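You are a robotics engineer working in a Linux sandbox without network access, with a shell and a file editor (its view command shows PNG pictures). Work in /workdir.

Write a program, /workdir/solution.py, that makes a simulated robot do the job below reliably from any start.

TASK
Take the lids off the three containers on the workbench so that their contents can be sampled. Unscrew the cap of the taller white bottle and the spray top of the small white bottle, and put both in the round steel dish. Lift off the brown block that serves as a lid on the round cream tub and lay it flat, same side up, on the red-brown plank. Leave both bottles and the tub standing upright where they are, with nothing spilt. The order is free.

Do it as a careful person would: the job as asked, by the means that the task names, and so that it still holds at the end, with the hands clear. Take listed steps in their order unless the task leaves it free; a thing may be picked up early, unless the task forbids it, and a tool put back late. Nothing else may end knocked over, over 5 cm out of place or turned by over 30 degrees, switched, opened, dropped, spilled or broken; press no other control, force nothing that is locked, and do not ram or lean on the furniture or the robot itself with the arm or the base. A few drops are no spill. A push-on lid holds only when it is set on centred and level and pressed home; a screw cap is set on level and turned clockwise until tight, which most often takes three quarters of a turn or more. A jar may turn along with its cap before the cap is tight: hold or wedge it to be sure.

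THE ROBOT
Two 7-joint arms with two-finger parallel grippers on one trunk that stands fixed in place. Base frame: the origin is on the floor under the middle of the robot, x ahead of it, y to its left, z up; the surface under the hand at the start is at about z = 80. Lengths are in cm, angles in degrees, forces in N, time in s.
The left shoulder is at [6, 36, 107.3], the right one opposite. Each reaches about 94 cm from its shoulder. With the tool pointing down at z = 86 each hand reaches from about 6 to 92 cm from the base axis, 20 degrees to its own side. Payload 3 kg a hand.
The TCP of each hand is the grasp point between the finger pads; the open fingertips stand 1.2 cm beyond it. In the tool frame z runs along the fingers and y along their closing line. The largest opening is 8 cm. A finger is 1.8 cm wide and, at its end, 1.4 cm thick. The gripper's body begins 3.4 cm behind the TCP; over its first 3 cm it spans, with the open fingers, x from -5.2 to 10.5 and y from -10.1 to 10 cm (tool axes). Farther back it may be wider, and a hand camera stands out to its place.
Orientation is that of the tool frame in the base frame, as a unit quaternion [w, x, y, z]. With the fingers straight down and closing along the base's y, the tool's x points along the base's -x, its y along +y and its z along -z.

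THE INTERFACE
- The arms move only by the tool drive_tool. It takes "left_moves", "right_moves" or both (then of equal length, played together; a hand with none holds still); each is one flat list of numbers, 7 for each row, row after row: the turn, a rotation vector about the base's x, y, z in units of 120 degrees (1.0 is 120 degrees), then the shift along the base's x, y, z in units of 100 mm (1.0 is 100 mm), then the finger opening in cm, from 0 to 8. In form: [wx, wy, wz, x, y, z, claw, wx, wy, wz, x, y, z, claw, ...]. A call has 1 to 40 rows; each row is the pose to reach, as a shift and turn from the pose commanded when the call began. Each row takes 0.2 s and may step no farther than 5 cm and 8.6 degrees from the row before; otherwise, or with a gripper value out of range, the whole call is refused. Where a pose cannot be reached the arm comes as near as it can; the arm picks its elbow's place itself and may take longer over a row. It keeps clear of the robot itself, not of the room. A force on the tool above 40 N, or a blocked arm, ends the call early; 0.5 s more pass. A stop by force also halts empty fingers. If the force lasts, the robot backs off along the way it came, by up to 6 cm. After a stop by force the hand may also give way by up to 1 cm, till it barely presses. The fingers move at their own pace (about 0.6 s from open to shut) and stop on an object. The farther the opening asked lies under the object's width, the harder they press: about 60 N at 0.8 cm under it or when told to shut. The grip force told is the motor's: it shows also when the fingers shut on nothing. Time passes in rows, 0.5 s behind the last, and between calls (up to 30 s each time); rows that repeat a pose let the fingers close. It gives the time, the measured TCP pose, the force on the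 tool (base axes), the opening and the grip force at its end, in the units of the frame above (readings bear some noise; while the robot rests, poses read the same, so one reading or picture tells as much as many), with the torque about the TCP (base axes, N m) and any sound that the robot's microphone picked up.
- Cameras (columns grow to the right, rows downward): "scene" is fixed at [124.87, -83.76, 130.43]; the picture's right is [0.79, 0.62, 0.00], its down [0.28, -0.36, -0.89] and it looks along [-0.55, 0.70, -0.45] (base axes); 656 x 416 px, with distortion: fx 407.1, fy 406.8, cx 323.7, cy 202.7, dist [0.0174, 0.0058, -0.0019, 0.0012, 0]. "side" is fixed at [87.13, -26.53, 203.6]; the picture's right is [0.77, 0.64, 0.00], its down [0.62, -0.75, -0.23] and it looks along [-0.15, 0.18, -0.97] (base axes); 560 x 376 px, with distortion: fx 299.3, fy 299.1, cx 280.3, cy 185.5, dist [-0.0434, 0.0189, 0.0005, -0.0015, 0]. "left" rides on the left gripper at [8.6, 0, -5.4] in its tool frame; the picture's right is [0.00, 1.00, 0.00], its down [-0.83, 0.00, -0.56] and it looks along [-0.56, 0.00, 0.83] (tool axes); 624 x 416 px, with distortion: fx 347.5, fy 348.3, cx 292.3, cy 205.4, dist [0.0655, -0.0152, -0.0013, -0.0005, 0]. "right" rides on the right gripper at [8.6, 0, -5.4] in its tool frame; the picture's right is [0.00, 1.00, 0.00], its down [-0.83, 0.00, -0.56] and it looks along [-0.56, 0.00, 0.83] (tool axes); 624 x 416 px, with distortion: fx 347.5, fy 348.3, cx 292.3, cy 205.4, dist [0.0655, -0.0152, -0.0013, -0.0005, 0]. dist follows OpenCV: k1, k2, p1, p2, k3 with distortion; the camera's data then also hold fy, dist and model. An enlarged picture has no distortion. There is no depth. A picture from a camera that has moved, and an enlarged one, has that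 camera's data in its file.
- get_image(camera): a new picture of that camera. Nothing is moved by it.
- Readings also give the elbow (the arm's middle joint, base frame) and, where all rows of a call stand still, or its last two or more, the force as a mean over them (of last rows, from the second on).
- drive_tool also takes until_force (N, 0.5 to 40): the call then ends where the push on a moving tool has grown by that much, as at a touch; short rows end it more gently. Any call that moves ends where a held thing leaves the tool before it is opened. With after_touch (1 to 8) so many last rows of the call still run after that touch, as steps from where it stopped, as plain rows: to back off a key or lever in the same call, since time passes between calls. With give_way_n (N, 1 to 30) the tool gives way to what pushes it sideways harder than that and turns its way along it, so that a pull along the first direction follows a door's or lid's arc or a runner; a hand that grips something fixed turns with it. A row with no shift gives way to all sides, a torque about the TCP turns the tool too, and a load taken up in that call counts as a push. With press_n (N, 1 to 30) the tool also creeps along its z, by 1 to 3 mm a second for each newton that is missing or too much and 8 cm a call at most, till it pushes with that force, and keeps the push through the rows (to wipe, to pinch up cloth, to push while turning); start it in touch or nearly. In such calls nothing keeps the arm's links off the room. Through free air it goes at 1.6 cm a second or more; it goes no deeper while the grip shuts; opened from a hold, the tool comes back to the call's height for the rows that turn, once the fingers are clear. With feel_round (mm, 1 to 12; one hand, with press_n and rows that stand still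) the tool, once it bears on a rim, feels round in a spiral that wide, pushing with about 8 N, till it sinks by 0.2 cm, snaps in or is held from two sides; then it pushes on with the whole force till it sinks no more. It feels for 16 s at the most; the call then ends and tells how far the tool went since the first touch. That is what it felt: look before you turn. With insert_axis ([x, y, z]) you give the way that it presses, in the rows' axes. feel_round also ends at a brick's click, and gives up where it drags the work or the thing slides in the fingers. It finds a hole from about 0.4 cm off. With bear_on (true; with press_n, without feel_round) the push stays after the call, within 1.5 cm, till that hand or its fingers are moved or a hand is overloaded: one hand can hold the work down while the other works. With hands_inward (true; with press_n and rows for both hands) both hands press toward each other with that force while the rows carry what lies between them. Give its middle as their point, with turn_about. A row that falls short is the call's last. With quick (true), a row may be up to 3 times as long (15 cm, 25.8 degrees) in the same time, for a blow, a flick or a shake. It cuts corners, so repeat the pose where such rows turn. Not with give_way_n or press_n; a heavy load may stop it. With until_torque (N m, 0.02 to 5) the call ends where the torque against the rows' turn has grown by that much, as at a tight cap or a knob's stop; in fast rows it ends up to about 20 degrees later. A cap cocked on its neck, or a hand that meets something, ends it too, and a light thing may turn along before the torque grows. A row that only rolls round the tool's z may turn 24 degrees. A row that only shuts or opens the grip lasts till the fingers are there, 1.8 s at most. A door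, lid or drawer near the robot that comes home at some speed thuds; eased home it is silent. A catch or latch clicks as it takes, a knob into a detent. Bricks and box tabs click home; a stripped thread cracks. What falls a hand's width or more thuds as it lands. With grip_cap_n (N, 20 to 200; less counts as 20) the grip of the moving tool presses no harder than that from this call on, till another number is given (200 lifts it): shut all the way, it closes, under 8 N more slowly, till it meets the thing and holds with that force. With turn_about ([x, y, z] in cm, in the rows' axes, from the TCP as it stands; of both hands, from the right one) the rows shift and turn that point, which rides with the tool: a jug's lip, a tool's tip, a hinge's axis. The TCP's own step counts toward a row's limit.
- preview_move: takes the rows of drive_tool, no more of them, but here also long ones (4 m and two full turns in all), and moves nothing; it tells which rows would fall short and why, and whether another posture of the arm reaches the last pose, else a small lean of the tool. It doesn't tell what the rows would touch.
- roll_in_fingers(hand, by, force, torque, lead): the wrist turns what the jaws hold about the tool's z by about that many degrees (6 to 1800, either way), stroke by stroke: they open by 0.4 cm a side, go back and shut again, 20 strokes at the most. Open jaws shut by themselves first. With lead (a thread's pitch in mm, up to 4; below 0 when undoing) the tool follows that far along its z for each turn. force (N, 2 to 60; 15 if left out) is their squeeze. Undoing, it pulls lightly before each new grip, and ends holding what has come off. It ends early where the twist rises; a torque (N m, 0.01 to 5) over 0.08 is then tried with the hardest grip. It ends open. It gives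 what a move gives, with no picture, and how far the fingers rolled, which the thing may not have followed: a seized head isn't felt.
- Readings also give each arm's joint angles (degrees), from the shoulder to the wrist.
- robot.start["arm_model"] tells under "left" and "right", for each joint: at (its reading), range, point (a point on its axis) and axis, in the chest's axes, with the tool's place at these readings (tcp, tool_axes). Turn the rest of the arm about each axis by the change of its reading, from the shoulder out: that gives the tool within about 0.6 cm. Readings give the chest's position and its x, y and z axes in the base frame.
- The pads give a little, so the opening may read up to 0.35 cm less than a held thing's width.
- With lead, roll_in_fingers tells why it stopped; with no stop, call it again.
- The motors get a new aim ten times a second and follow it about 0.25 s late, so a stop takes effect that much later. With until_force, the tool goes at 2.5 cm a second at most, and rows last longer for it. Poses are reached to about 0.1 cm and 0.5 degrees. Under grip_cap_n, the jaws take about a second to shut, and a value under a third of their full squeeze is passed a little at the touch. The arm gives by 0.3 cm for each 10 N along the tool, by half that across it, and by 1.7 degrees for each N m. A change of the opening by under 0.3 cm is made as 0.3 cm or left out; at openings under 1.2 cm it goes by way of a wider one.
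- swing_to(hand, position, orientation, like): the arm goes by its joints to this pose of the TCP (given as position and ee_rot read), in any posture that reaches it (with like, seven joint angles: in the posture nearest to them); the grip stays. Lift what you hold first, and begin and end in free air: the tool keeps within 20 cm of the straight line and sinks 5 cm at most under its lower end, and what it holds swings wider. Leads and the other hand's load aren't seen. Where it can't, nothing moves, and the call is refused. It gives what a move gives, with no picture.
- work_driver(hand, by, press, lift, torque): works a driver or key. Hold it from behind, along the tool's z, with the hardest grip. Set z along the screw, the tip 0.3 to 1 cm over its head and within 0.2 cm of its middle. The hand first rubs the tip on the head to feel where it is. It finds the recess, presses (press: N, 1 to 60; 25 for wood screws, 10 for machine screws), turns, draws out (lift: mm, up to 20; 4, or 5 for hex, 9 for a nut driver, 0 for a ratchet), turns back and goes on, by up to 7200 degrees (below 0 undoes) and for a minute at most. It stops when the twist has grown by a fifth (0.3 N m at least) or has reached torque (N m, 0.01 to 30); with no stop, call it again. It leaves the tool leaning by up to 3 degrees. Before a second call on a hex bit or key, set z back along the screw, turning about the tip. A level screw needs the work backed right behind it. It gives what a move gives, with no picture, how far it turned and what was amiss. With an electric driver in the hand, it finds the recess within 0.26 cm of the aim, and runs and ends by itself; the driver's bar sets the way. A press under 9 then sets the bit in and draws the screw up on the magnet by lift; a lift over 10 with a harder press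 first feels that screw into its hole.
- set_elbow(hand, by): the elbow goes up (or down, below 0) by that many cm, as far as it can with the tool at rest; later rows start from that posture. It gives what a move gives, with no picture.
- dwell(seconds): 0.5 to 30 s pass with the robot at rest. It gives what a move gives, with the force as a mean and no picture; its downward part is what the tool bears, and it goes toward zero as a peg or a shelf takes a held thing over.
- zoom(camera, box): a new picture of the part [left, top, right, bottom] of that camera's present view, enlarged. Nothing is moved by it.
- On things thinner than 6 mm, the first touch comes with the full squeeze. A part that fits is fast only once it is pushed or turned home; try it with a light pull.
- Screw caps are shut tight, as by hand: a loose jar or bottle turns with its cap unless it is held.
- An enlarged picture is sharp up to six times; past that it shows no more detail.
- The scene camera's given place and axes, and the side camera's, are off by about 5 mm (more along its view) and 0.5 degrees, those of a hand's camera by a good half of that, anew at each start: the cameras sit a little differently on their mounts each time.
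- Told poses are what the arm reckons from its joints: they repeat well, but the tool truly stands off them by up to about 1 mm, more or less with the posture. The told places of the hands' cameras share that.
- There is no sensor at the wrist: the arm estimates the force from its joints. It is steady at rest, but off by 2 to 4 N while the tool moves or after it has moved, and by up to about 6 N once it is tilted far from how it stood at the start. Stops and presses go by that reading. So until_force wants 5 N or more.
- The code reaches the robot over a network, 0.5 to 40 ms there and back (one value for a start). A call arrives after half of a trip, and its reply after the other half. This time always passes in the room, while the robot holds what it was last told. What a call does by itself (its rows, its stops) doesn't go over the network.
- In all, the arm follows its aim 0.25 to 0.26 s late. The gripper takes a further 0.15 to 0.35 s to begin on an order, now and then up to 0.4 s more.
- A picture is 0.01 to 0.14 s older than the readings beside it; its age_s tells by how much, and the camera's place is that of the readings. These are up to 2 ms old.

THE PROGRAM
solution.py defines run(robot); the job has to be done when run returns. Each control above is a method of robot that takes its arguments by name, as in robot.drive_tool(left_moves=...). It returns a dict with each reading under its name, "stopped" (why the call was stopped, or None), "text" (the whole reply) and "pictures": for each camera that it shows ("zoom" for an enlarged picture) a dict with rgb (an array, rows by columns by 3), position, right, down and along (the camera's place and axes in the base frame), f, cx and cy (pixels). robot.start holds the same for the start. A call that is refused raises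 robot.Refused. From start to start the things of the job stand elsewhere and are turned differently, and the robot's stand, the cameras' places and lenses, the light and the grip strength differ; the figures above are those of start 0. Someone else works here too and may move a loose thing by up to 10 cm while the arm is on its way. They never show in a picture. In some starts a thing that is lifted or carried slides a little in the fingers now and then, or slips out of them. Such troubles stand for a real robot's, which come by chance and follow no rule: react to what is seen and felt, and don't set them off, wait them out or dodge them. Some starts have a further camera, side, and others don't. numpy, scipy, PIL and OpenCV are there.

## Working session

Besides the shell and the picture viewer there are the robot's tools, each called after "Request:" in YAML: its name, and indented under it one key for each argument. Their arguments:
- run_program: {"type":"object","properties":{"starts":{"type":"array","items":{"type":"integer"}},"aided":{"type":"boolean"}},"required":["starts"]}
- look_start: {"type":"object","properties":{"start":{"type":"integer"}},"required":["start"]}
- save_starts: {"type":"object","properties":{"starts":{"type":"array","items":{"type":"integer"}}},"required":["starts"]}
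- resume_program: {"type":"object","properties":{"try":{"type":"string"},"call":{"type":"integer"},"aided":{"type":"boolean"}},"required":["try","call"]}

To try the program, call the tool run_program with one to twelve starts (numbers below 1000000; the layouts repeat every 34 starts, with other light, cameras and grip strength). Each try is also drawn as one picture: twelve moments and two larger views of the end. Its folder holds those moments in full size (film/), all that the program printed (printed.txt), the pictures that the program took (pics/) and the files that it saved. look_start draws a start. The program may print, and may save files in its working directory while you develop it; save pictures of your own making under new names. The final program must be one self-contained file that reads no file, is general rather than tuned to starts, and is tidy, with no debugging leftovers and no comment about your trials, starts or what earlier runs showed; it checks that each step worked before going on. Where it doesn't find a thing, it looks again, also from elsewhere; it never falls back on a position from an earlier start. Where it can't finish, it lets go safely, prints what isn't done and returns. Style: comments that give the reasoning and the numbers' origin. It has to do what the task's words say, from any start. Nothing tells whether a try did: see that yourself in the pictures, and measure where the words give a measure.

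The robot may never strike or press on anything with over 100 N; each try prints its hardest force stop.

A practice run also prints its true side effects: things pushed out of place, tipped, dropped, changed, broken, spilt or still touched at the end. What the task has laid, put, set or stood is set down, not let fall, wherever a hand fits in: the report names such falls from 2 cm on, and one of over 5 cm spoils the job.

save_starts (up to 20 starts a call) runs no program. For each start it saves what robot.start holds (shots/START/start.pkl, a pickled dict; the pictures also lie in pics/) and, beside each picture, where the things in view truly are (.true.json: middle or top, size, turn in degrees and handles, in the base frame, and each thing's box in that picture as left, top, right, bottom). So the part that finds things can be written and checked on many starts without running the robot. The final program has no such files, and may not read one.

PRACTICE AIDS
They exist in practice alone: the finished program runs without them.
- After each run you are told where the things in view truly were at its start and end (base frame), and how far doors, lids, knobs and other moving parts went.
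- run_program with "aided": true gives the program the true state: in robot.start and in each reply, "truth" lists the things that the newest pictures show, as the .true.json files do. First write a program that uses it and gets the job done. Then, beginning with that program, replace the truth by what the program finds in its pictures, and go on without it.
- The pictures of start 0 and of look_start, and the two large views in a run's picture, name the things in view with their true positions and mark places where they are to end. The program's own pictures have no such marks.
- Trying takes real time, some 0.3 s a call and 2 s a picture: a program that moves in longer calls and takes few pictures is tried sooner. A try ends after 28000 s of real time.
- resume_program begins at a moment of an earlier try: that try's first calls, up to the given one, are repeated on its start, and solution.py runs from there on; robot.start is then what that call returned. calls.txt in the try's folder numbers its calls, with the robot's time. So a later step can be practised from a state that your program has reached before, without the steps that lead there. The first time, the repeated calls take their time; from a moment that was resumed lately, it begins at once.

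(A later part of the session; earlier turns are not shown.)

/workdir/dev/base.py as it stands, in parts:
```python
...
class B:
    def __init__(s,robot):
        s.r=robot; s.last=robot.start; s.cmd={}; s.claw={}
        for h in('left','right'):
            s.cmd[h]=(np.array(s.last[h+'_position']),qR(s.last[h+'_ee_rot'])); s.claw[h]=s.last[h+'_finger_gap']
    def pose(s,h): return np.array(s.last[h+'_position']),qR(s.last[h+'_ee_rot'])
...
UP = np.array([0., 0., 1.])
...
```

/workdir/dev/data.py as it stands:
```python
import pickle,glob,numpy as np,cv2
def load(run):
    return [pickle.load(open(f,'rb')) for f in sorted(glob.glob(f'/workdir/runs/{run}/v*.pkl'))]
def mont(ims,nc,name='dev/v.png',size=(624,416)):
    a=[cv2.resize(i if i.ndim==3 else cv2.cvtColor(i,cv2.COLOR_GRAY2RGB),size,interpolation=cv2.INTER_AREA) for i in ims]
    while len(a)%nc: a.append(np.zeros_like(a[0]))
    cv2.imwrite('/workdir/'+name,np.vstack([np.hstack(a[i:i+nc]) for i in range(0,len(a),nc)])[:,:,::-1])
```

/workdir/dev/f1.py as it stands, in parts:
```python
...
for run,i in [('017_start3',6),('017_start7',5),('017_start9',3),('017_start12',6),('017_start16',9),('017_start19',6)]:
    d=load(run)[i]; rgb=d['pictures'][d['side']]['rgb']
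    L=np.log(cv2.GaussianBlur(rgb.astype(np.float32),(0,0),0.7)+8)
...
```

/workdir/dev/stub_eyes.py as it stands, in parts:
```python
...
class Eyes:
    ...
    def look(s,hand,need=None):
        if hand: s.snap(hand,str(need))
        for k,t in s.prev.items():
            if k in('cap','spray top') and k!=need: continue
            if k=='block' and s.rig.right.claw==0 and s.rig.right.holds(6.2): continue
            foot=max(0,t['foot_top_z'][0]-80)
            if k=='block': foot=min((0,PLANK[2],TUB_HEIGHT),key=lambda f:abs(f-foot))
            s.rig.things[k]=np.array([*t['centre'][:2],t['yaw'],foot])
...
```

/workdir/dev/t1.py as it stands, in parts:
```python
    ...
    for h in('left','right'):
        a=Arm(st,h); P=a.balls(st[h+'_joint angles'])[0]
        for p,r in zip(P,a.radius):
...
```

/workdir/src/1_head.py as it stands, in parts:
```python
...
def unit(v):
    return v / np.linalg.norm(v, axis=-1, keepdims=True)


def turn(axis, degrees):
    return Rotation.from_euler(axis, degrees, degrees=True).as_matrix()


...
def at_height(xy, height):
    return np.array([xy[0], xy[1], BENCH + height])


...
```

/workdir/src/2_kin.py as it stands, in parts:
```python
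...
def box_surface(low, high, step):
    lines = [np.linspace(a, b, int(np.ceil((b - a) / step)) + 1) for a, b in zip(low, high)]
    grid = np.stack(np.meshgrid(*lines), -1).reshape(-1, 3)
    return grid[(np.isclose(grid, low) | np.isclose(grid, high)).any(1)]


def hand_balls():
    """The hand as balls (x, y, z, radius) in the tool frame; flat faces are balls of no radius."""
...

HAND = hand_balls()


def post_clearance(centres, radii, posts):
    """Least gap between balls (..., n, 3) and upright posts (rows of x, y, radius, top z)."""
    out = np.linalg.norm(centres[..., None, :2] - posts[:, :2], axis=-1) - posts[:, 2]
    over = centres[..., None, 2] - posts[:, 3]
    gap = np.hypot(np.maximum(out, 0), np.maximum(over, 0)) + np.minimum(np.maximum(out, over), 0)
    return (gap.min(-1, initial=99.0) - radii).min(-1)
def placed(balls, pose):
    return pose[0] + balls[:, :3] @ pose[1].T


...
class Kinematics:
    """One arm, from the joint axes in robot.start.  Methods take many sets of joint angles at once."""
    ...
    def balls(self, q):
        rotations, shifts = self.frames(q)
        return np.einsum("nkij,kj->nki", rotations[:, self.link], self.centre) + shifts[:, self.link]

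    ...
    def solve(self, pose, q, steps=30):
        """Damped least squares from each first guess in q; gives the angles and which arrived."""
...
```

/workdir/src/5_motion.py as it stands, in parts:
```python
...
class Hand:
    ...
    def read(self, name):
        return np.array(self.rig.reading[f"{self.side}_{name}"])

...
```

View /workdir/dev/v.png

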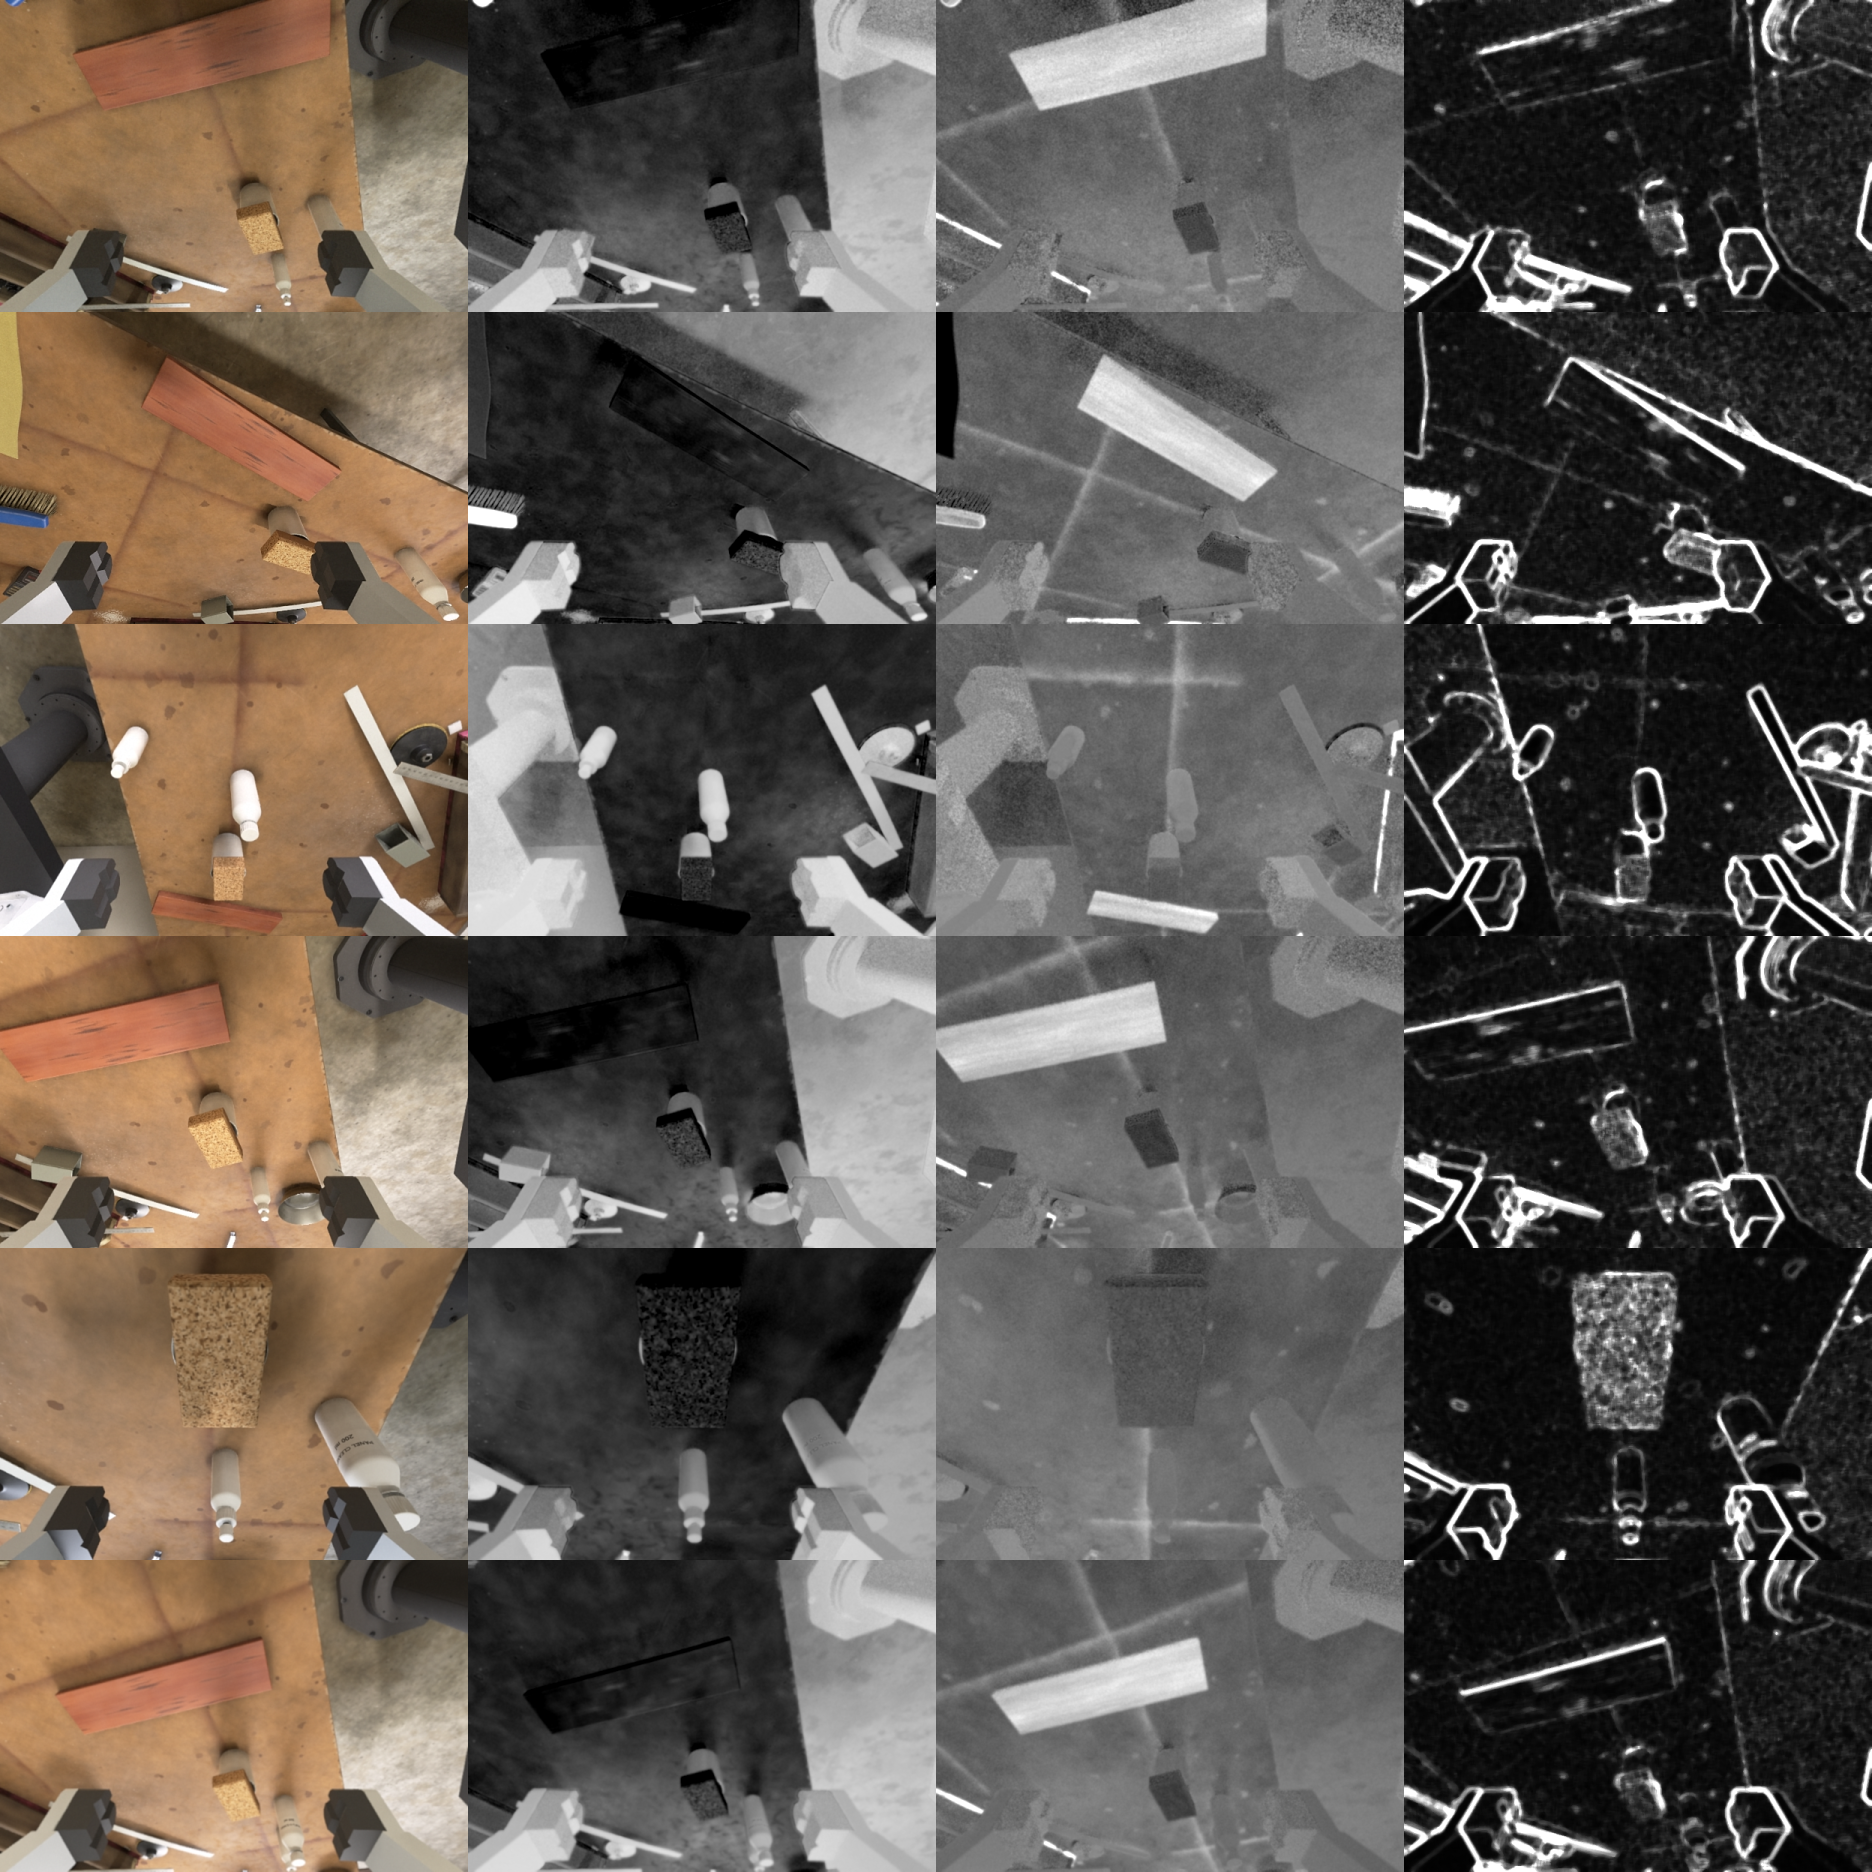

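```bash
cd /workdir && cat > src/3_vision.py <<'E'


# ---------------------------------------------------------------- pictures

def lathe(*profile):
    """Points on a round, convex part, from its (radius, height) pairs."""
    angles = np.linspace(0, 2 * np.pi, 48, endpoint=False)
    return np.vstack([np.c_[r * np.cos(angles), r * np.sin(angles), np.full(len(angles), z)] for r, z in profile])


def cuboid(size):
    return box_surface(size * [-0.5, -0.5, 0], size * [0.5, 0.5, 1], 2.5)


def lying(parts, radius, length):
    """The parts on their side, with the axis along x."""
    return [part @ turn("y", 90).T + [-length / 2, 0, radius] for part in parts]


@dataclass(frozen=True, eq=False)
class Shape:
    parts: list         # convex parts as points, from the middle of the foot
    colour: str         # the map of a View in which it stands out
    slack: float        # how far off its outline may be at the first, coarse search
    headings: tuple = (0,)


TALL_BODY = [lathe((2.2, 0), (2.45, 0.35), (2.45, 10.5), (2.2, 11.2), (1.2, 12.8)), lathe((1.45, 12.95), (1.45, 13.15))]
SPRAY_BODY = [lathe((1.7, 0), (1.9, 0.3), (1.9, 7.7), (1.7, 8.2), (0.95, 8.9))]
CAP = [lathe((1.4, 0), (1.4, 1.5), (1.3, 1.6))]
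SPRAY_TOP = [lathe((1.2, 0), (1.2, 1.4)), lathe((0.8, 1.9), (0.8, 3.2))]
SHAPES = {
    "tall bottle": [Shape(TALL_BODY + [part + 13.5 * UP for part in CAP], "pale", 0.6)],
    "spray bottle": [Shape(SPRAY_BODY + [part + 9.1 * UP for part in SPRAY_TOP], "pale", 0.5)],
    "open tall bottle": [Shape(TALL_BODY + [lathe((1.15, 13.15), (1.15, 14.8))], "pale", 0.6)],
    "open spray bottle": [Shape(SPRAY_BODY + [lathe((0.95, 8.9), (0.95, 10.2))], "pale", 0.5)],
    "tub": [Shape([lathe((3.2, 0), (3.75, TUB_HEIGHT))], "pale", 0.8)],
    "dish": [Shape([lathe((4.2, 0), (6.9, 3.8))], "pale", 1.0)],
    "plank": [Shape([cuboid(PLANK)], "red", 1.8, tuple(range(0, 180, 10)))],
    "block": [Shape([cuboid(BLOCK)], "cork", 0.9, tuple(range(0, 180, 15)))],
    "cap": [Shape(CAP, "pale", 0.4), Shape(lying(CAP, 1.4, 1.6), "pale", 0.4, tuple(range(0, 180, 30)))],
    "spray top": [Shape(SPRAY_TOP, "pale", 0.4), Shape(lying(SPRAY_TOP, 1.2, 3.2), "pale", 0.4, tuple(range(0, 360, 30)))],
}


def sample(image, pixels):
    """The image's values at the pixels (..., 2); NaN outside it."""
    flat = np.clip(pixels, -9, 9999).astype(np.float32).reshape(len(pixels), -1, 2)
    return cv2.remap(image, flat, None, cv2.INTER_LINEAR, borderValue=np.nan).reshape(pixels.shape[:-1])


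class View:
    """A hand camera's picture, rid of distortion, as maps that are 0 on the bench and near 1 on the
    things.  They come from logarithms of colour ratios less the bench's own, so that brightness,
    shadows and the camera's colour cast drop out."""

    def __init__(self, picture, mount, robot_balls):
        self.told = np.array(picture["position"]), np.column_stack([picture[k] for k in ("right", "down", "along")])
        self.mount = mount          # the camera's shift and turn from its told place; shared by its views
        self.f = np.array([picture["f"], picture.get("fy", picture["f"])])
        self.centre = np.array([picture["cx"], picture["cy"]])
        matrix = np.array([[self.f[0], 0, self.centre[0]], [0, self.f[1], self.centre[1]], [0, 0, 1]])
        rgb = picture["rgb"].astype(np.float32)
        source = cv2.initUndistortRectifyMap(matrix, np.array(picture.get("dist", np.zeros(5)), float), None, matrix,
                                             rgb.shape[1::-1], cv2.CV_32FC1)
        rgb = cv2.remap(rgb, *source, cv2.INTER_LINEAR, borderMode=cv2.BORDER_REPLICATE)
        self.hidden = np.uint8(cv2.remap(np.ones(rgb.shape[:2], np.float32), *source, cv2.INTER_LINEAR) < 1)
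        self.settle()
        for centre, radius in zip(*robot_balls):
            self.hide_ball(centre, radius)

        red, green, blue = np.moveaxis(np.log(cv2.GaussianBlur(rgb, (0, 0), 0.6) + 8), 2, 0)
        orange, yellow = red - blue, green - (red + blue) / 2
        # The bench is the commonest orange thing in view; the plank, as orange, is 0.2 less yellow.
        bench = (self.hidden == 0) & (orange > 0.7 * np.percentile(orange[self.hidden == 0], 85))
        bench &= yellow > np.percentile(yellow[bench], 80) - 0.08
        orange, yellow = orange - np.median(orange[bench]), yellow - np.median(yellow[bench])
        speckle = np.abs(green - cv2.GaussianBlur(green, (0, 0), 2.0))
        speckle = cv2.GaussianBlur(cv2.medianBlur(speckle, 5), (0, 0), 1.0)
        cork = np.clip(cv2.GaussianBlur(yellow, (0, 0), 1.0) / 0.05, -0.5, 1) + np.clip(speckle / 0.03, 0, 1)
        self.maps = {"pale": np.clip(-orange / 0.55, -0.1, 1), "red": np.clip(-yellow / 0.15, 0, 1),
                     "cork": cork / 2, "grey": green}

    def settle(self):
        """Take up the mount's present estimate."""
        self.position = self.told[0] + self.told[1] @ self.mount[:3]
        self.axes = self.told[1] @ Rotation.from_rotvec(self.mount[3:], degrees=True).as_matrix()

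    def depth(self, points):
        return (points - self.position) @ self.axes[:, 2]

    def project(self, points):
        local = (points - self.position) @ self.axes
        return local[..., :2] / np.maximum(local[..., 2:], 0.01) * self.f + self.centre

    def on_bench(self, pixels):
        rays = np.c_[(pixels - self.centre) / self.f, np.ones(len(pixels))] @ self.axes.T
        return self.position[:2] + rays[:, :2] * (BENCH - self.position[2]) / rays[:, 2:]

    def hide_ball(self, centre, radius):
        points = centre + radius * BALL
        points = points[self.depth(points) > 1.0]
        if len(points) > 2:
            cv2.fillConvexPoly(self.hidden, cv2.convexHull(np.int32(self.project(points))), 1)

    def hulls(self, shape, place):
        """Each part's silhouette as (corners in the room, corners in the picture)."""
        hulls = []
        for part in shape.parts:
            points = part @ turn("z", place[2]).T + at_height(place, place[3])
            points = points[self.depth(points) > 2.0]
            if len(points) > 2:
                pixels = self.project(points).astype(np.float32)
                order = cv2.convexHull(pixels, returnPoints=False)[:, 0]
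                hulls.append((points[order], pixels[order]))
        return hulls

    def outline(self, shape, place, count):
        """About count points in the room that lie on a thing's silhouette, and its outward normals
        in the picture there."""
        hulls = self.hulls(shape, place)
        points, normals = [np.zeros((0, 3))], [np.zeros((0, 2))]
        sides = [np.linalg.norm(np.roll(corners, -1, 0) - corners, axis=1) for corners, _ in hulls]
        for i, (corners, pixels) in enumerate(hulls):
            ends = np.cumsum(sides[i])
            at = np.arange(0, ends[-1], sides[0].sum() / count)
            k = np.searchsorted(ends, at, side="right")
            edge, flat = (np.roll(corners, -1, 0) - corners)[k], (np.roll(pixels, -1, 0) - pixels)[k]
            found = corners[k] + edge * (1 - (ends[k] - at) / sides[i][k])[:, None]
            free = [all(cv2.pointPolygonTest(other, pixel, True) < -1 for j, (_, other) in enumerate(hulls) if j != i)
                    for pixel in self.project(found).tolist()]
            points.append(found[free])
            normals.append(unit(flat[free][:, ::-1] * [1, -1]))
        return np.vstack(points), np.vstack(normals)

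    def masked(self, colour, others=()):
        """A map with NaN where the robot or one of the other things (shape, place) is."""
        hidden = np.zeros_like(self.hidden)
        for shape, place in others:
            for _, pixels in self.hulls(shape, place):
                cv2.fillConvexPoly(hidden, np.int32(np.round(pixels)), 1)
        hidden = cv2.dilate(hidden, np.ones((3, 3), np.uint8)) | self.hidden
        return np.where(hidden, np.float32(np.nan), self.maps[colour])


BALL = unit(box_surface((-1, -1, -1), (1, 1, 1), 0.7))


def calibrate(views, mounts):
    """Find how the hand cameras really sit, from marks on the bench that several pictures show.
    The pictures are laid flat on the bench; a patch must then fall on the same spot in each."""
    cell, half, reach = 0.125, 20, 12           # patches 5 wide, sought within 1.5
    grid = np.stack(np.meshgrid(np.arange(40, 105, cell), np.arange(-70, 85, cell), BENCH, indexing="ij"), -1)[:, :, 0]
    flats = []
    for view in views:
        texture = view.maps["grey"] - cv2.GaussianBlur(view.maps["grey"], (0, 0), 5)
        bare = (view.hidden == 0) & (view.maps["pale"] < 0.3) & (cv2.blur(view.maps["red"], (15, 15)) < 0.5)
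        bare = cv2.erode(np.uint8(bare), np.ones((7, 7), np.uint8))
        flat = sample(np.where(bare, texture, np.float32(np.nan)), view.project(grid))
        flat[view.depth(grid) > 70] = np.nan
        flats.append(flat)
    matches = []
    for a, b in itertools.combinations(range(len(views)), 2):
        pairs = []
        for i, j in itertools.product(*(range(half + reach, size - half - reach, 30) for size in grid.shape[:2])):
            patch = flats[a][i - half:i + half + 1, j - half:j + half + 1]
            field = flats[b][i - half - reach:i + half + reach + 1, j - half - reach:j + half + reach + 1]
            if np.isfinite(patch).all() and np.isfinite(field).all():
                score = cv2.matchTemplate(field, patch, cv2.TM_CCOEFF_NORMED)
                _, best, _, (v, u) = cv2.minMaxLoc(score)
                if best > 0.55 and 0 < min(u, v) and max(u, v) < 2 * reach:
                    off = [u + vertex(*score[u - 1:u + 2, v]) - reach, v + vertex(*score[u, v - 1:v + 2]) - reach, 0]
                    pairs.append([views[a].project(grid[i, j]), views[b].project(grid[i, j] + cell * np.array(off))])
        if pairs:
            matches.append((views[a], views[b], np.array(pairs)))

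    def misfit(values):
        mounts[:] = values.reshape(mounts.shape)
        for view in views:
            view.settle()
        # Marks are found to about 0.1; the task gives the mounts' spread as 0.3 and 0.3 degrees.
        gaps = [(a.on_bench(pairs[:, 0]) - b.on_bench(pairs[:, 1])).ravel() / 0.1 for a, b, pairs in matches]
        return np.concatenate([*gaps, values / 0.3])

    misfit(least_squares(misfit, np.zeros(mounts.size), loss="soft_l1").x)
    return matches


def vertex(before, peak, after):
    """Where the parabola through three values one step apart has its top, from the middle one."""
    return np.clip((after - before) / np.maximum(2 * (2 * peak - before - after), 1e-9), -0.5, 0.5)


@dataclass
class Fit:
    shape: Shape
    place: np.ndarray
    support: float      # share of the visible outline along which the pictures show an edge
    seen: float         # how much of the outline is visible, summed over the pictures


def fit_outline(scenes, shape, place, reach):
    """Move a thing's outline onto the edges in the scenes (view, map), from up to reach away."""
    start, place = place, np.array(place, float)
    count = 100
    for spread in (reach, reach / 2, reach / 4, 0.25, 0.25):
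        slopes, offsets, strong, tolerances, seen = [], [], [], [], 0.0
        for view, image in scenes:
            points, normals = view.outline(shape, place, count)
            pixels = view.project(points)
            visible = np.isfinite(sample(image, pixels)) if len(points) else []
            if np.sum(visible) < 8:
                continue
            share = 1 / len(points)
            points, normals, pixels = points[visible], normals[visible], pixels[visible]
            scale = view.f[0] / np.median(view.depth(points))           # pixels a cm
            gap = int(np.clip(0.1 * scale, 1, 3)) + 1 + (shape.colour == "cork")
            span = int(max(3, spread * scale))
            steps = np.arange(-span - gap - 1, span + gap + 2)
            profile = sample(image, pixels[:, None] + steps[:, None] * normals[:, None])
            drop = profile[:, :-2 * gap] - profile[:, 2 * gap:]
            clear = np.isfinite(drop[:, span + 1])
            drop = np.nan_to_num(np.abs(drop) if shape.colour == "grey" else drop)
            steps = steps[gap:-gap]
            k = 1 + np.argmax((drop * np.exp(-0.5 * (steps / span) ** 2))[:, 1:-1], axis=1)
            rows = np.arange(len(k))
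            offset = steps[k] + vertex(drop[rows, k - 1], drop[rows, k], drop[rows, k + 1])
            # How far each point's pixel goes along its normal for a cm in x or y, or a degree.
            swirl = np.radians(np.cross(UP, points - at_height(place, 0))) * (len(shape.headings) > 1)
            slope = [((view.project(points + 0.01 * move) - pixels) * normals).sum(1) / 0.01
                     for move in ([1, 0, 0] * np.ones(3), [0, 1, 0] * np.ones(3), swirl)]
            slopes.append(np.column_stack(slope)[clear])
            offsets.append(offset[clear])
            strong.append(drop[rows, k][clear] > 0.12)
            tolerances.append(np.full(clear.sum(), max(1.3, 0.12 * scale) * (1 + (shape.colour == "cork"))))
            seen += share * clear.sum()
        if not seen:
            return Fit(shape, place, 0.0, 0.0)
        slopes, offsets, strong, tolerances = map(np.concatenate, (slopes, offsets, strong, tolerances))
        # Robust least squares; a weak pull toward the start settles what the pictures leave open.
        step, stay = np.zeros(3), np.diag([4.0, 4.0, 0.1])
        for loosen in (4, 2, 1, 1):
            weights = strong / tolerances ** 2 / (1 + ((offsets - slopes @ step) / (loosen * tolerances)) ** 2) ** 2
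            step = np.linalg.solve(slopes.T * weights @ slopes + stay, slopes.T * weights @ offsets + stay @ (start - place)[:3])
        place[:3] += step
    return Fit(shape, place, float(np.mean(strong & (np.abs(offsets - slopes @ step) < tolerances))), seen)


def search(scenes, shape, low, high, foot):
    """The likeliest places for a thing between the corners low and high, best first: those where its
    colour fills the outline and stops there.  The outline hardly changes over a tile of 10 by 10."""
    cell = min(1.0, shape.slack * 1.25)
    spots = np.stack(np.meshgrid(*(np.arange(a, b + cell, cell) for a, b in zip(low, high))), -1).reshape(-1, 2)
    middles = np.c_[spots, np.full(len(spots), BENCH + foot + shape.parts[0][:, 2].mean())]
    tiles = np.unique((spots - low) // 10, axis=0, return_inverse=True)[1].ravel()
    scores = np.zeros((len(spots), len(shape.headings)))
    for view, image in scenes:
        inner = sample(image, view.project(middles))
        hopeful = ~(inner < 0.2) & (np.abs(view.project(middles) / view.centre - 1).max(1) < 1.3)
        for tile in np.unique(tiles[hopeful]):
            chosen = np.flatnonzero(hopeful & (tiles == tile))
            anchor = spots[chosen].mean(0)
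            for k, heading in enumerate(shape.headings):
                points, normals = view.outline(shape, [*anchor, heading, foot], 40)
                if len(points):
                    pixels = view.project(points + np.c_[spots[chosen] - anchor, np.zeros(len(chosen))][:, None])
                    across = normals * (shape.slack * view.f[0] / view.depth(points))[:, None]
                    drop = sample(image, pixels - across) - sample(image, pixels + across)
                    drop = np.abs(drop) if shape.colour == "grey" else drop
                    scores[chosen, k] += np.nansum(np.clip(drop, -0.35, 0.35), axis=1) / len(points)
    places = []
    while len(places) < 4 and scores.max() > 0.08:
        i, k = np.unravel_index(np.argmax(scores), scores.shape)
        places.append(np.array([*spots[i], shape.headings[k], foot]))
        scores[np.linalg.norm(spots - spots[i], axis=1) < 3 * shape.slack] = 0
    return places
E
python - <<'E'
p='/workdir/src/2_kin.py'; s=open(p).read()
s=s.replace('''HAND = hand_balls()
''','''HAND = hand_balls()


def finger_balls(opening):
    """The two fingers at that opening, with 0.3 to spare."""
    return np.array([(0, side * (opening / 2 + out), z, radius) for side in (-1, 1)
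                     for out, z, radius in ((0.7, 0.5, 1.5), (0.8, -0.6, 1.5), (1.5, -2.0, 1.7), (1.9, -3.2, 1.8))])
''')
open(p,'w').write(s)
E
cat > dev/vis.py <<'E'
import sys,time; sys.path.insert(0,'/workdir/dev')
from data import *
for f in('1_head','2_kin','3_vision','4_plan'): exec(compile(open(f'/workdir/src/{f}.py').read(),f,'exec'))
SIDES=('left','right')
def pose_of(d,s):
    w,x,y,z=d[s+'_ee_rot']; return np.array(d[s+'_position']),Rotation.from_quat([x,y,z,w]).as_matrix()
def mkview(d,side,kins,mounts):
    o=SIDES[side=='left']; k=kins[o]
    C=[k.balls(np.array(d[o+'_joint angles']))[0][k.link<7]]; R=[k.radius[k.link<7]+1.0]
    H=HAND[(HAND[:,2]<-3)]; C.append(placed(H,pose_of(d,o))); R.append(H[:,3]+1.0)
    for s in SIDES:
        F=finger_balls(d[s+'_finger_gap']); C.append(placed(F,pose_of(d,s))); R.append(F[:,3])
    return View(d['pictures'][side],mounts[SIDES.index(side)],(np.vstack(C),np.concatenate(R)))
def setup(run):
    D=load(run); kins={s:Kinematics(D[0],s) for s in SIDES}; mounts=np.zeros((2,6))
    V=[mkview(D[0],s,kins,mounts) for s in SIDES]+[mkview(d,d['side'],kins,mounts) for d in D[1:] if d['tag']=='survey']
    return D,kins,mounts,V
def tplace(t,k=None):
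    return np.array([*t['centre'][:2],t['yaw'],max(0,t['foot_top_z'][0]-80)])
RUNS=['016_start2']+[f'017_start{s}' for s in(3,6,7,8,9,11,12,13,16,19)]
E
cat > dev/v1.py <<'E'
from vis import *
for run in RUNS:
    t=time.time(); D,kins,mounts,V=setup(run); t1=time.time()
    A=D[1]['all']
    def errs():
        out=''
        for k in('tall bottle','spray bottle','dish','tub','plank','block'):
            sh=SHAPES[k][0]; others=[(SHAPES[o][0],tplace(A[o])) for o in('tall bottle','spray bottle','dish','tub','block') if o!=k]
            sc=[(v,v.masked(sh.colour,others)) for v in V]
            f=fit_outline(sc,sh,tplace(A[k])+[.3,-.3,0,0],1.2); e=(f.place-tplace(A[k]))
            out+=f' {k[:5]} {e[0]:.2f},{e[1]:.2f} s{f.support:.2f}/{f.seen:.1f}'
        return out
    if run in RUNS[:2]: print('   before',errs())
    m=calibrate(V,mounts); g=np.concatenate([np.linalg.norm(a.on_bench(p[:,0])-b.on_bench(p[:,1]),axis=1) for a,b,p in m])
    print(run,len(g),'res',np.percentile(g,[50,90]).round(2),mounts.round(2).tolist(),f'{t1-t:.1f}s {time.time()-t1:.1f}s'); print('   ',errs())
E
cd dev && python v1.py
```

```text
   before  tall  -0.09,0.10 s0.69/5.4 spray -0.06,0.11 s0.69/5.9 dish -0.18,-0.06 s0.65/3.5 tub -0.20,0.11 s0.43/3.0 plank -0.32,0.02 s0.74/3.5 block -0.17,0.18 s0.99/3.3
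016_start2 600 res [0.02 0.06] [[0.16, -0.05, 0.17, -0.07, -0.09, 0.08], [-0.04, 0.29, 0.4, 0.02, -0.05, 0.08]] 0.2s 0.9s
     tall  0.08,0.14 s0.90/5.3 spray 0.07,0.13 s0.96/5.8 dish -0.10,-0.10 s0.69/3.5 tub 0.01,0.17 s0.68/2.8 plank 0.01,-0.00 s0.98/3.5 block 0.06,-0.01 s1.00/3.4
   before  tall  -0.12,-0.24 s0.63/4.1 spray -0.19,-0.32 s0.56/5.9 dish 0.18,-0.47 s0.79/1.4 tub -0.21,-0.25 s0.64/3.2 plank -0.19,-0.05 s0.65/4.6 block -0.18,-0.27 s0.92/2.8
017_start3 520 res [0.06 0.22] [[0.1, -0.47, 0.08, -0.23, 0.41, -0.27], [0.03, 0.1, -0.36, -0.18, -0.11, 0.01]] 0.2s 0.8s
     tall  -0.01,0.04 s0.79/4.1 spray -0.02,0.06 s0.83/5.9 dish -0.29,-0.21 s0.72/1.3 tub -0.07,0.09 s0.69/3.0 plank 0.02,-0.12 s0.97/4.6 block -0.00,-0.06 s0.93/2.7
017_start6 602 res [0.04 0.09] [[0.15, -0.14, 0.47, -0.22, -0.17, -0.08], [-0.18, -0.03, -0.25, -0.04, 0.12, 0.03]] 0.2s 0.6s
     tall  0.06,0.07 s0.83/5.4 spray 0.04,0.11 s0.98/4.2 dish -0.00,-0.26 s0.67/2.5 tub -0.04,0.17 s0.67/3.3 plank 0.06,0.08 s0.98/4.8 block 0.01,0.07 s1.00/3.3
017_start7 641 res [0.04 0.08] [[0.15, -0.08, -0.38, -0.04, 0.16, 0.45], [0.36, 0.23, 0.1, -0.15, 0.07, -0.22]] 0.1s 0.7s
     tall  -0.05,0.03 s0.89/5.3 spray -0.05,0.01 s1.00/4.3 dish -0.29,-0.18 s0.76/3.2 tub -0.07,0.09 s0.75/3.2 plank 0.01,-0.04 s0.92/4.9 block -0.03,0.00 s0.99/3.8
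017_start8 568 res [0.04 0.08] [[0.23, -0.12, -0.01, 0.09, -0.12, 0.35], [0.08, 0.16, 0.27, 0.15, 0.05, 0.08]] 0.1s 0.6s
     tall  -0.02,0.12 s0.92/5.4 spray -0.01,0.07 s0.94/4.8 dish -0.07,-0.16 s0.73/3.9 tub -0.12,0.10 s0.64/3.2 plank 0.05,0.08 s0.95/4.9 block -0.07,0.04 s1.00/2.6
017_start9 801 res [0.05 0.1 ] [[-0.1, 0.03, -0.08, 0.01, 0.37, 0.17], [-0.12, 0.13, 0.8, 0.05, -0.08, 0.09]] 0.1s 0.8s
     tall  0.12,0.14 s0.89/5.1 spray 0.03,0.07 s0.97/4.4 dish -0.11,-0.01 s0.68/2.6 tub 0.15,0.11 s0.69/3.0 plank 0.21,-0.03 s0.95/4.8 block 0.12,-0.04 s0.98/2.5
017_start11 565 res [0.05 0.09] [[-0.46, 0.16, 0.39, 0.04, -0.29, -0.06], [-0.14, 0.12, 0.72, -0.2, 0.14, -0.13]] 0.2s 0.6s
     tall  0.02,0.10 s0.87/4.9 spray 0.04,0.12 s0.94/6.0 dish -0.27,-0.21 s0.80/3.1 tub 0.02,0.19 s0.73/2.6 plank 0.15,0.07 s0.95/4.1 block 0.05,0.02 s0.98/3.2
017_start12 521 res [0.03 0.08] [[-0.14, -0.44, -0.23, 0.0, 0.3, 0.33], [0.11, -0.04, 0.24, 0.03, -0.02, 0.16]] 0.1s 0.6s
     tall  0.08,0.16 s0.95/3.7 spray 0.07,0.13 s0.93/5.4 dish -0.06,0.11 s0.71/5.0 tub -0.05,0.11 s0.76/2.4 plank 0.11,-0.01 s0.97/4.6 block 0.04,0.01 s0.99/3.2
017_start13 489 res [0.04 0.09] [[-0.08, -0.11, -0.37, 0.16, 0.45, 0.6], [0.11, 0.12, -0.14, 0.02, 0.07, 0.07]] 0.1s 0.6s
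     tall  0.04,-0.04 s0.88/5.1 spray 0.04,-0.05 s0.90/5.4 dish -0.02,-0.16 s0.62/4.8 tub -0.14,-0.03 s0.68/3.0 plank 0.09,-0.02 s0.93/4.5 block -0.13,-0.11 s1.00/3.6
017_start16 586 res [0.03 0.07] [[0.11, -0.15, -0.21, -0.19, 0.55, -0.05], [0.14, 0.1, 0.46, -0.19, -0.11, -0.15]] 0.1s 0.7s
     tall  -0.03,0.31 s0.93/5.5 spray -0.03,0.30 s0.97/5.6 dish -0.23,0.12 s0.62/3.6 tub -0.02,0.39 s0.69/3.3 plank -0.11,0.03 s0.98/4.3 block 0.12,0.20 s0.98/3.4
017_start19 584 res [0.03 0.08] [[0.21, -0.1, 0.11, -0.35, 0.19, -0.19], [0.13, 0.27, 0.5, -0.09, -0.23, 0.17]] 0.1s 0.7s
     tall  0.09,0.10 s0.89/5.4 spray 0.10,0.13 s0.96/4.4 dish -0.03,-0.07 s0.77/2.5 tub -0.02,0.15 s0.69/3.4 plank 0.05,0.08 s0.94/5.1 block 0.07,0.09 s1.00/3.0
```

```bash
cd /workdir
cd dev && cat > v2.py <<'E'
from vis import *
def overlay(d,v,name,place,sh,size=460):
    rgb=d['pictures'][d['side']]['rgb']; p=d['pictures'][d['side']]
    K=np.array([[v.f[0],0,v.centre[0]],[0,v.f[1],v.centre[1]],[0,0,1]]); und=cv2.undistort(rgb,K,np.array(p['dist'],float))
    und[v.hidden>0]=und[v.hidden>0]*[0.7,0.7,1]
    pts,n=v.outline(sh,place,90); px=v.project(pts); c=(px.min(0)+px.max(0))/2; h=min(300,(px.max(0)-px.min(0)).max()*0.58); s=size/(2*h)
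    M=np.array([[s,0,size/2-s*c[0]],[0,s,size/2-s*c[1]]]); im=cv2.warpAffine(und,M,(size,size),flags=cv2.INTER_CUBIC)
    for q in px: cv2.circle(im,tuple(np.int32((M[:,:2]@q+M[:,2])*8)),10,(0,255,0),-1,shift=3)
    return im
if __name__=='__main__':
    D,kins,mounts,V=setup('016_start2'); calibrate(V,mounts); ims=[]
    print([(i,d['tag']) for i,d in enumerate(D) if i])
    for i,n in[(17,'tall bottle'),(19,'tall bottle'),(15,'tall bottle'),(22,'open tall bottle'),(24,'spray bottle'),(29,'spray bottle'),(35,'open spray bottle'),(37,'open spray bottle'),(15,'tub'),(41,'tub'),(13,'dish'),(32,'dish')]:
        d=D[i]; v=mkview(d,d['side'],kins,mounts); ims.append(overlay(d,v,n,tplace(d['all'][n.replace('open ','')]),SHAPES[n][0]))
    mont(ims,4,size=(460,460))
E
python v2.py
```

```text
[(1, 'survey'), (2, 'survey'), (3, 'survey'), (4, 'survey'), (5, 'survey'), (6, 'survey'), (7, 'plank'), (8, 'block'), (9, 'block'), (10, 'block'), (11, 'plank'), (12, 'block'), (13, 'dish'), (14, 'tall bottle'), (15, 'tall bottle'), (16, 'tall bottle'), (17, 'tall bottle'), (18, 'tall bottle'), (19, 'tall bottle'), (20, 'dish'), (21, 'dish'), (22, 'spray bottle'), (23, 'spray bottle'), (24, 'spray bottle'), (25, 'carried'), (26, 'spray bottle'), (27, 'spray bottle'), (28, 'spray bottle'), (29, 'spray bottle'), (30, 'spray bottle'), (31, 'spray bottle'), (32, 'dish'), (33, 'spray bottle'), (34, 'spray bottle'), (35, 'spray bottle'), (36, 'carried'), (37, 'spray bottle'), (38, 'dish'), (39, 'tall bottle'), (40, 'spray bottle'), (41, 'tub'), (42, 'block')]
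```

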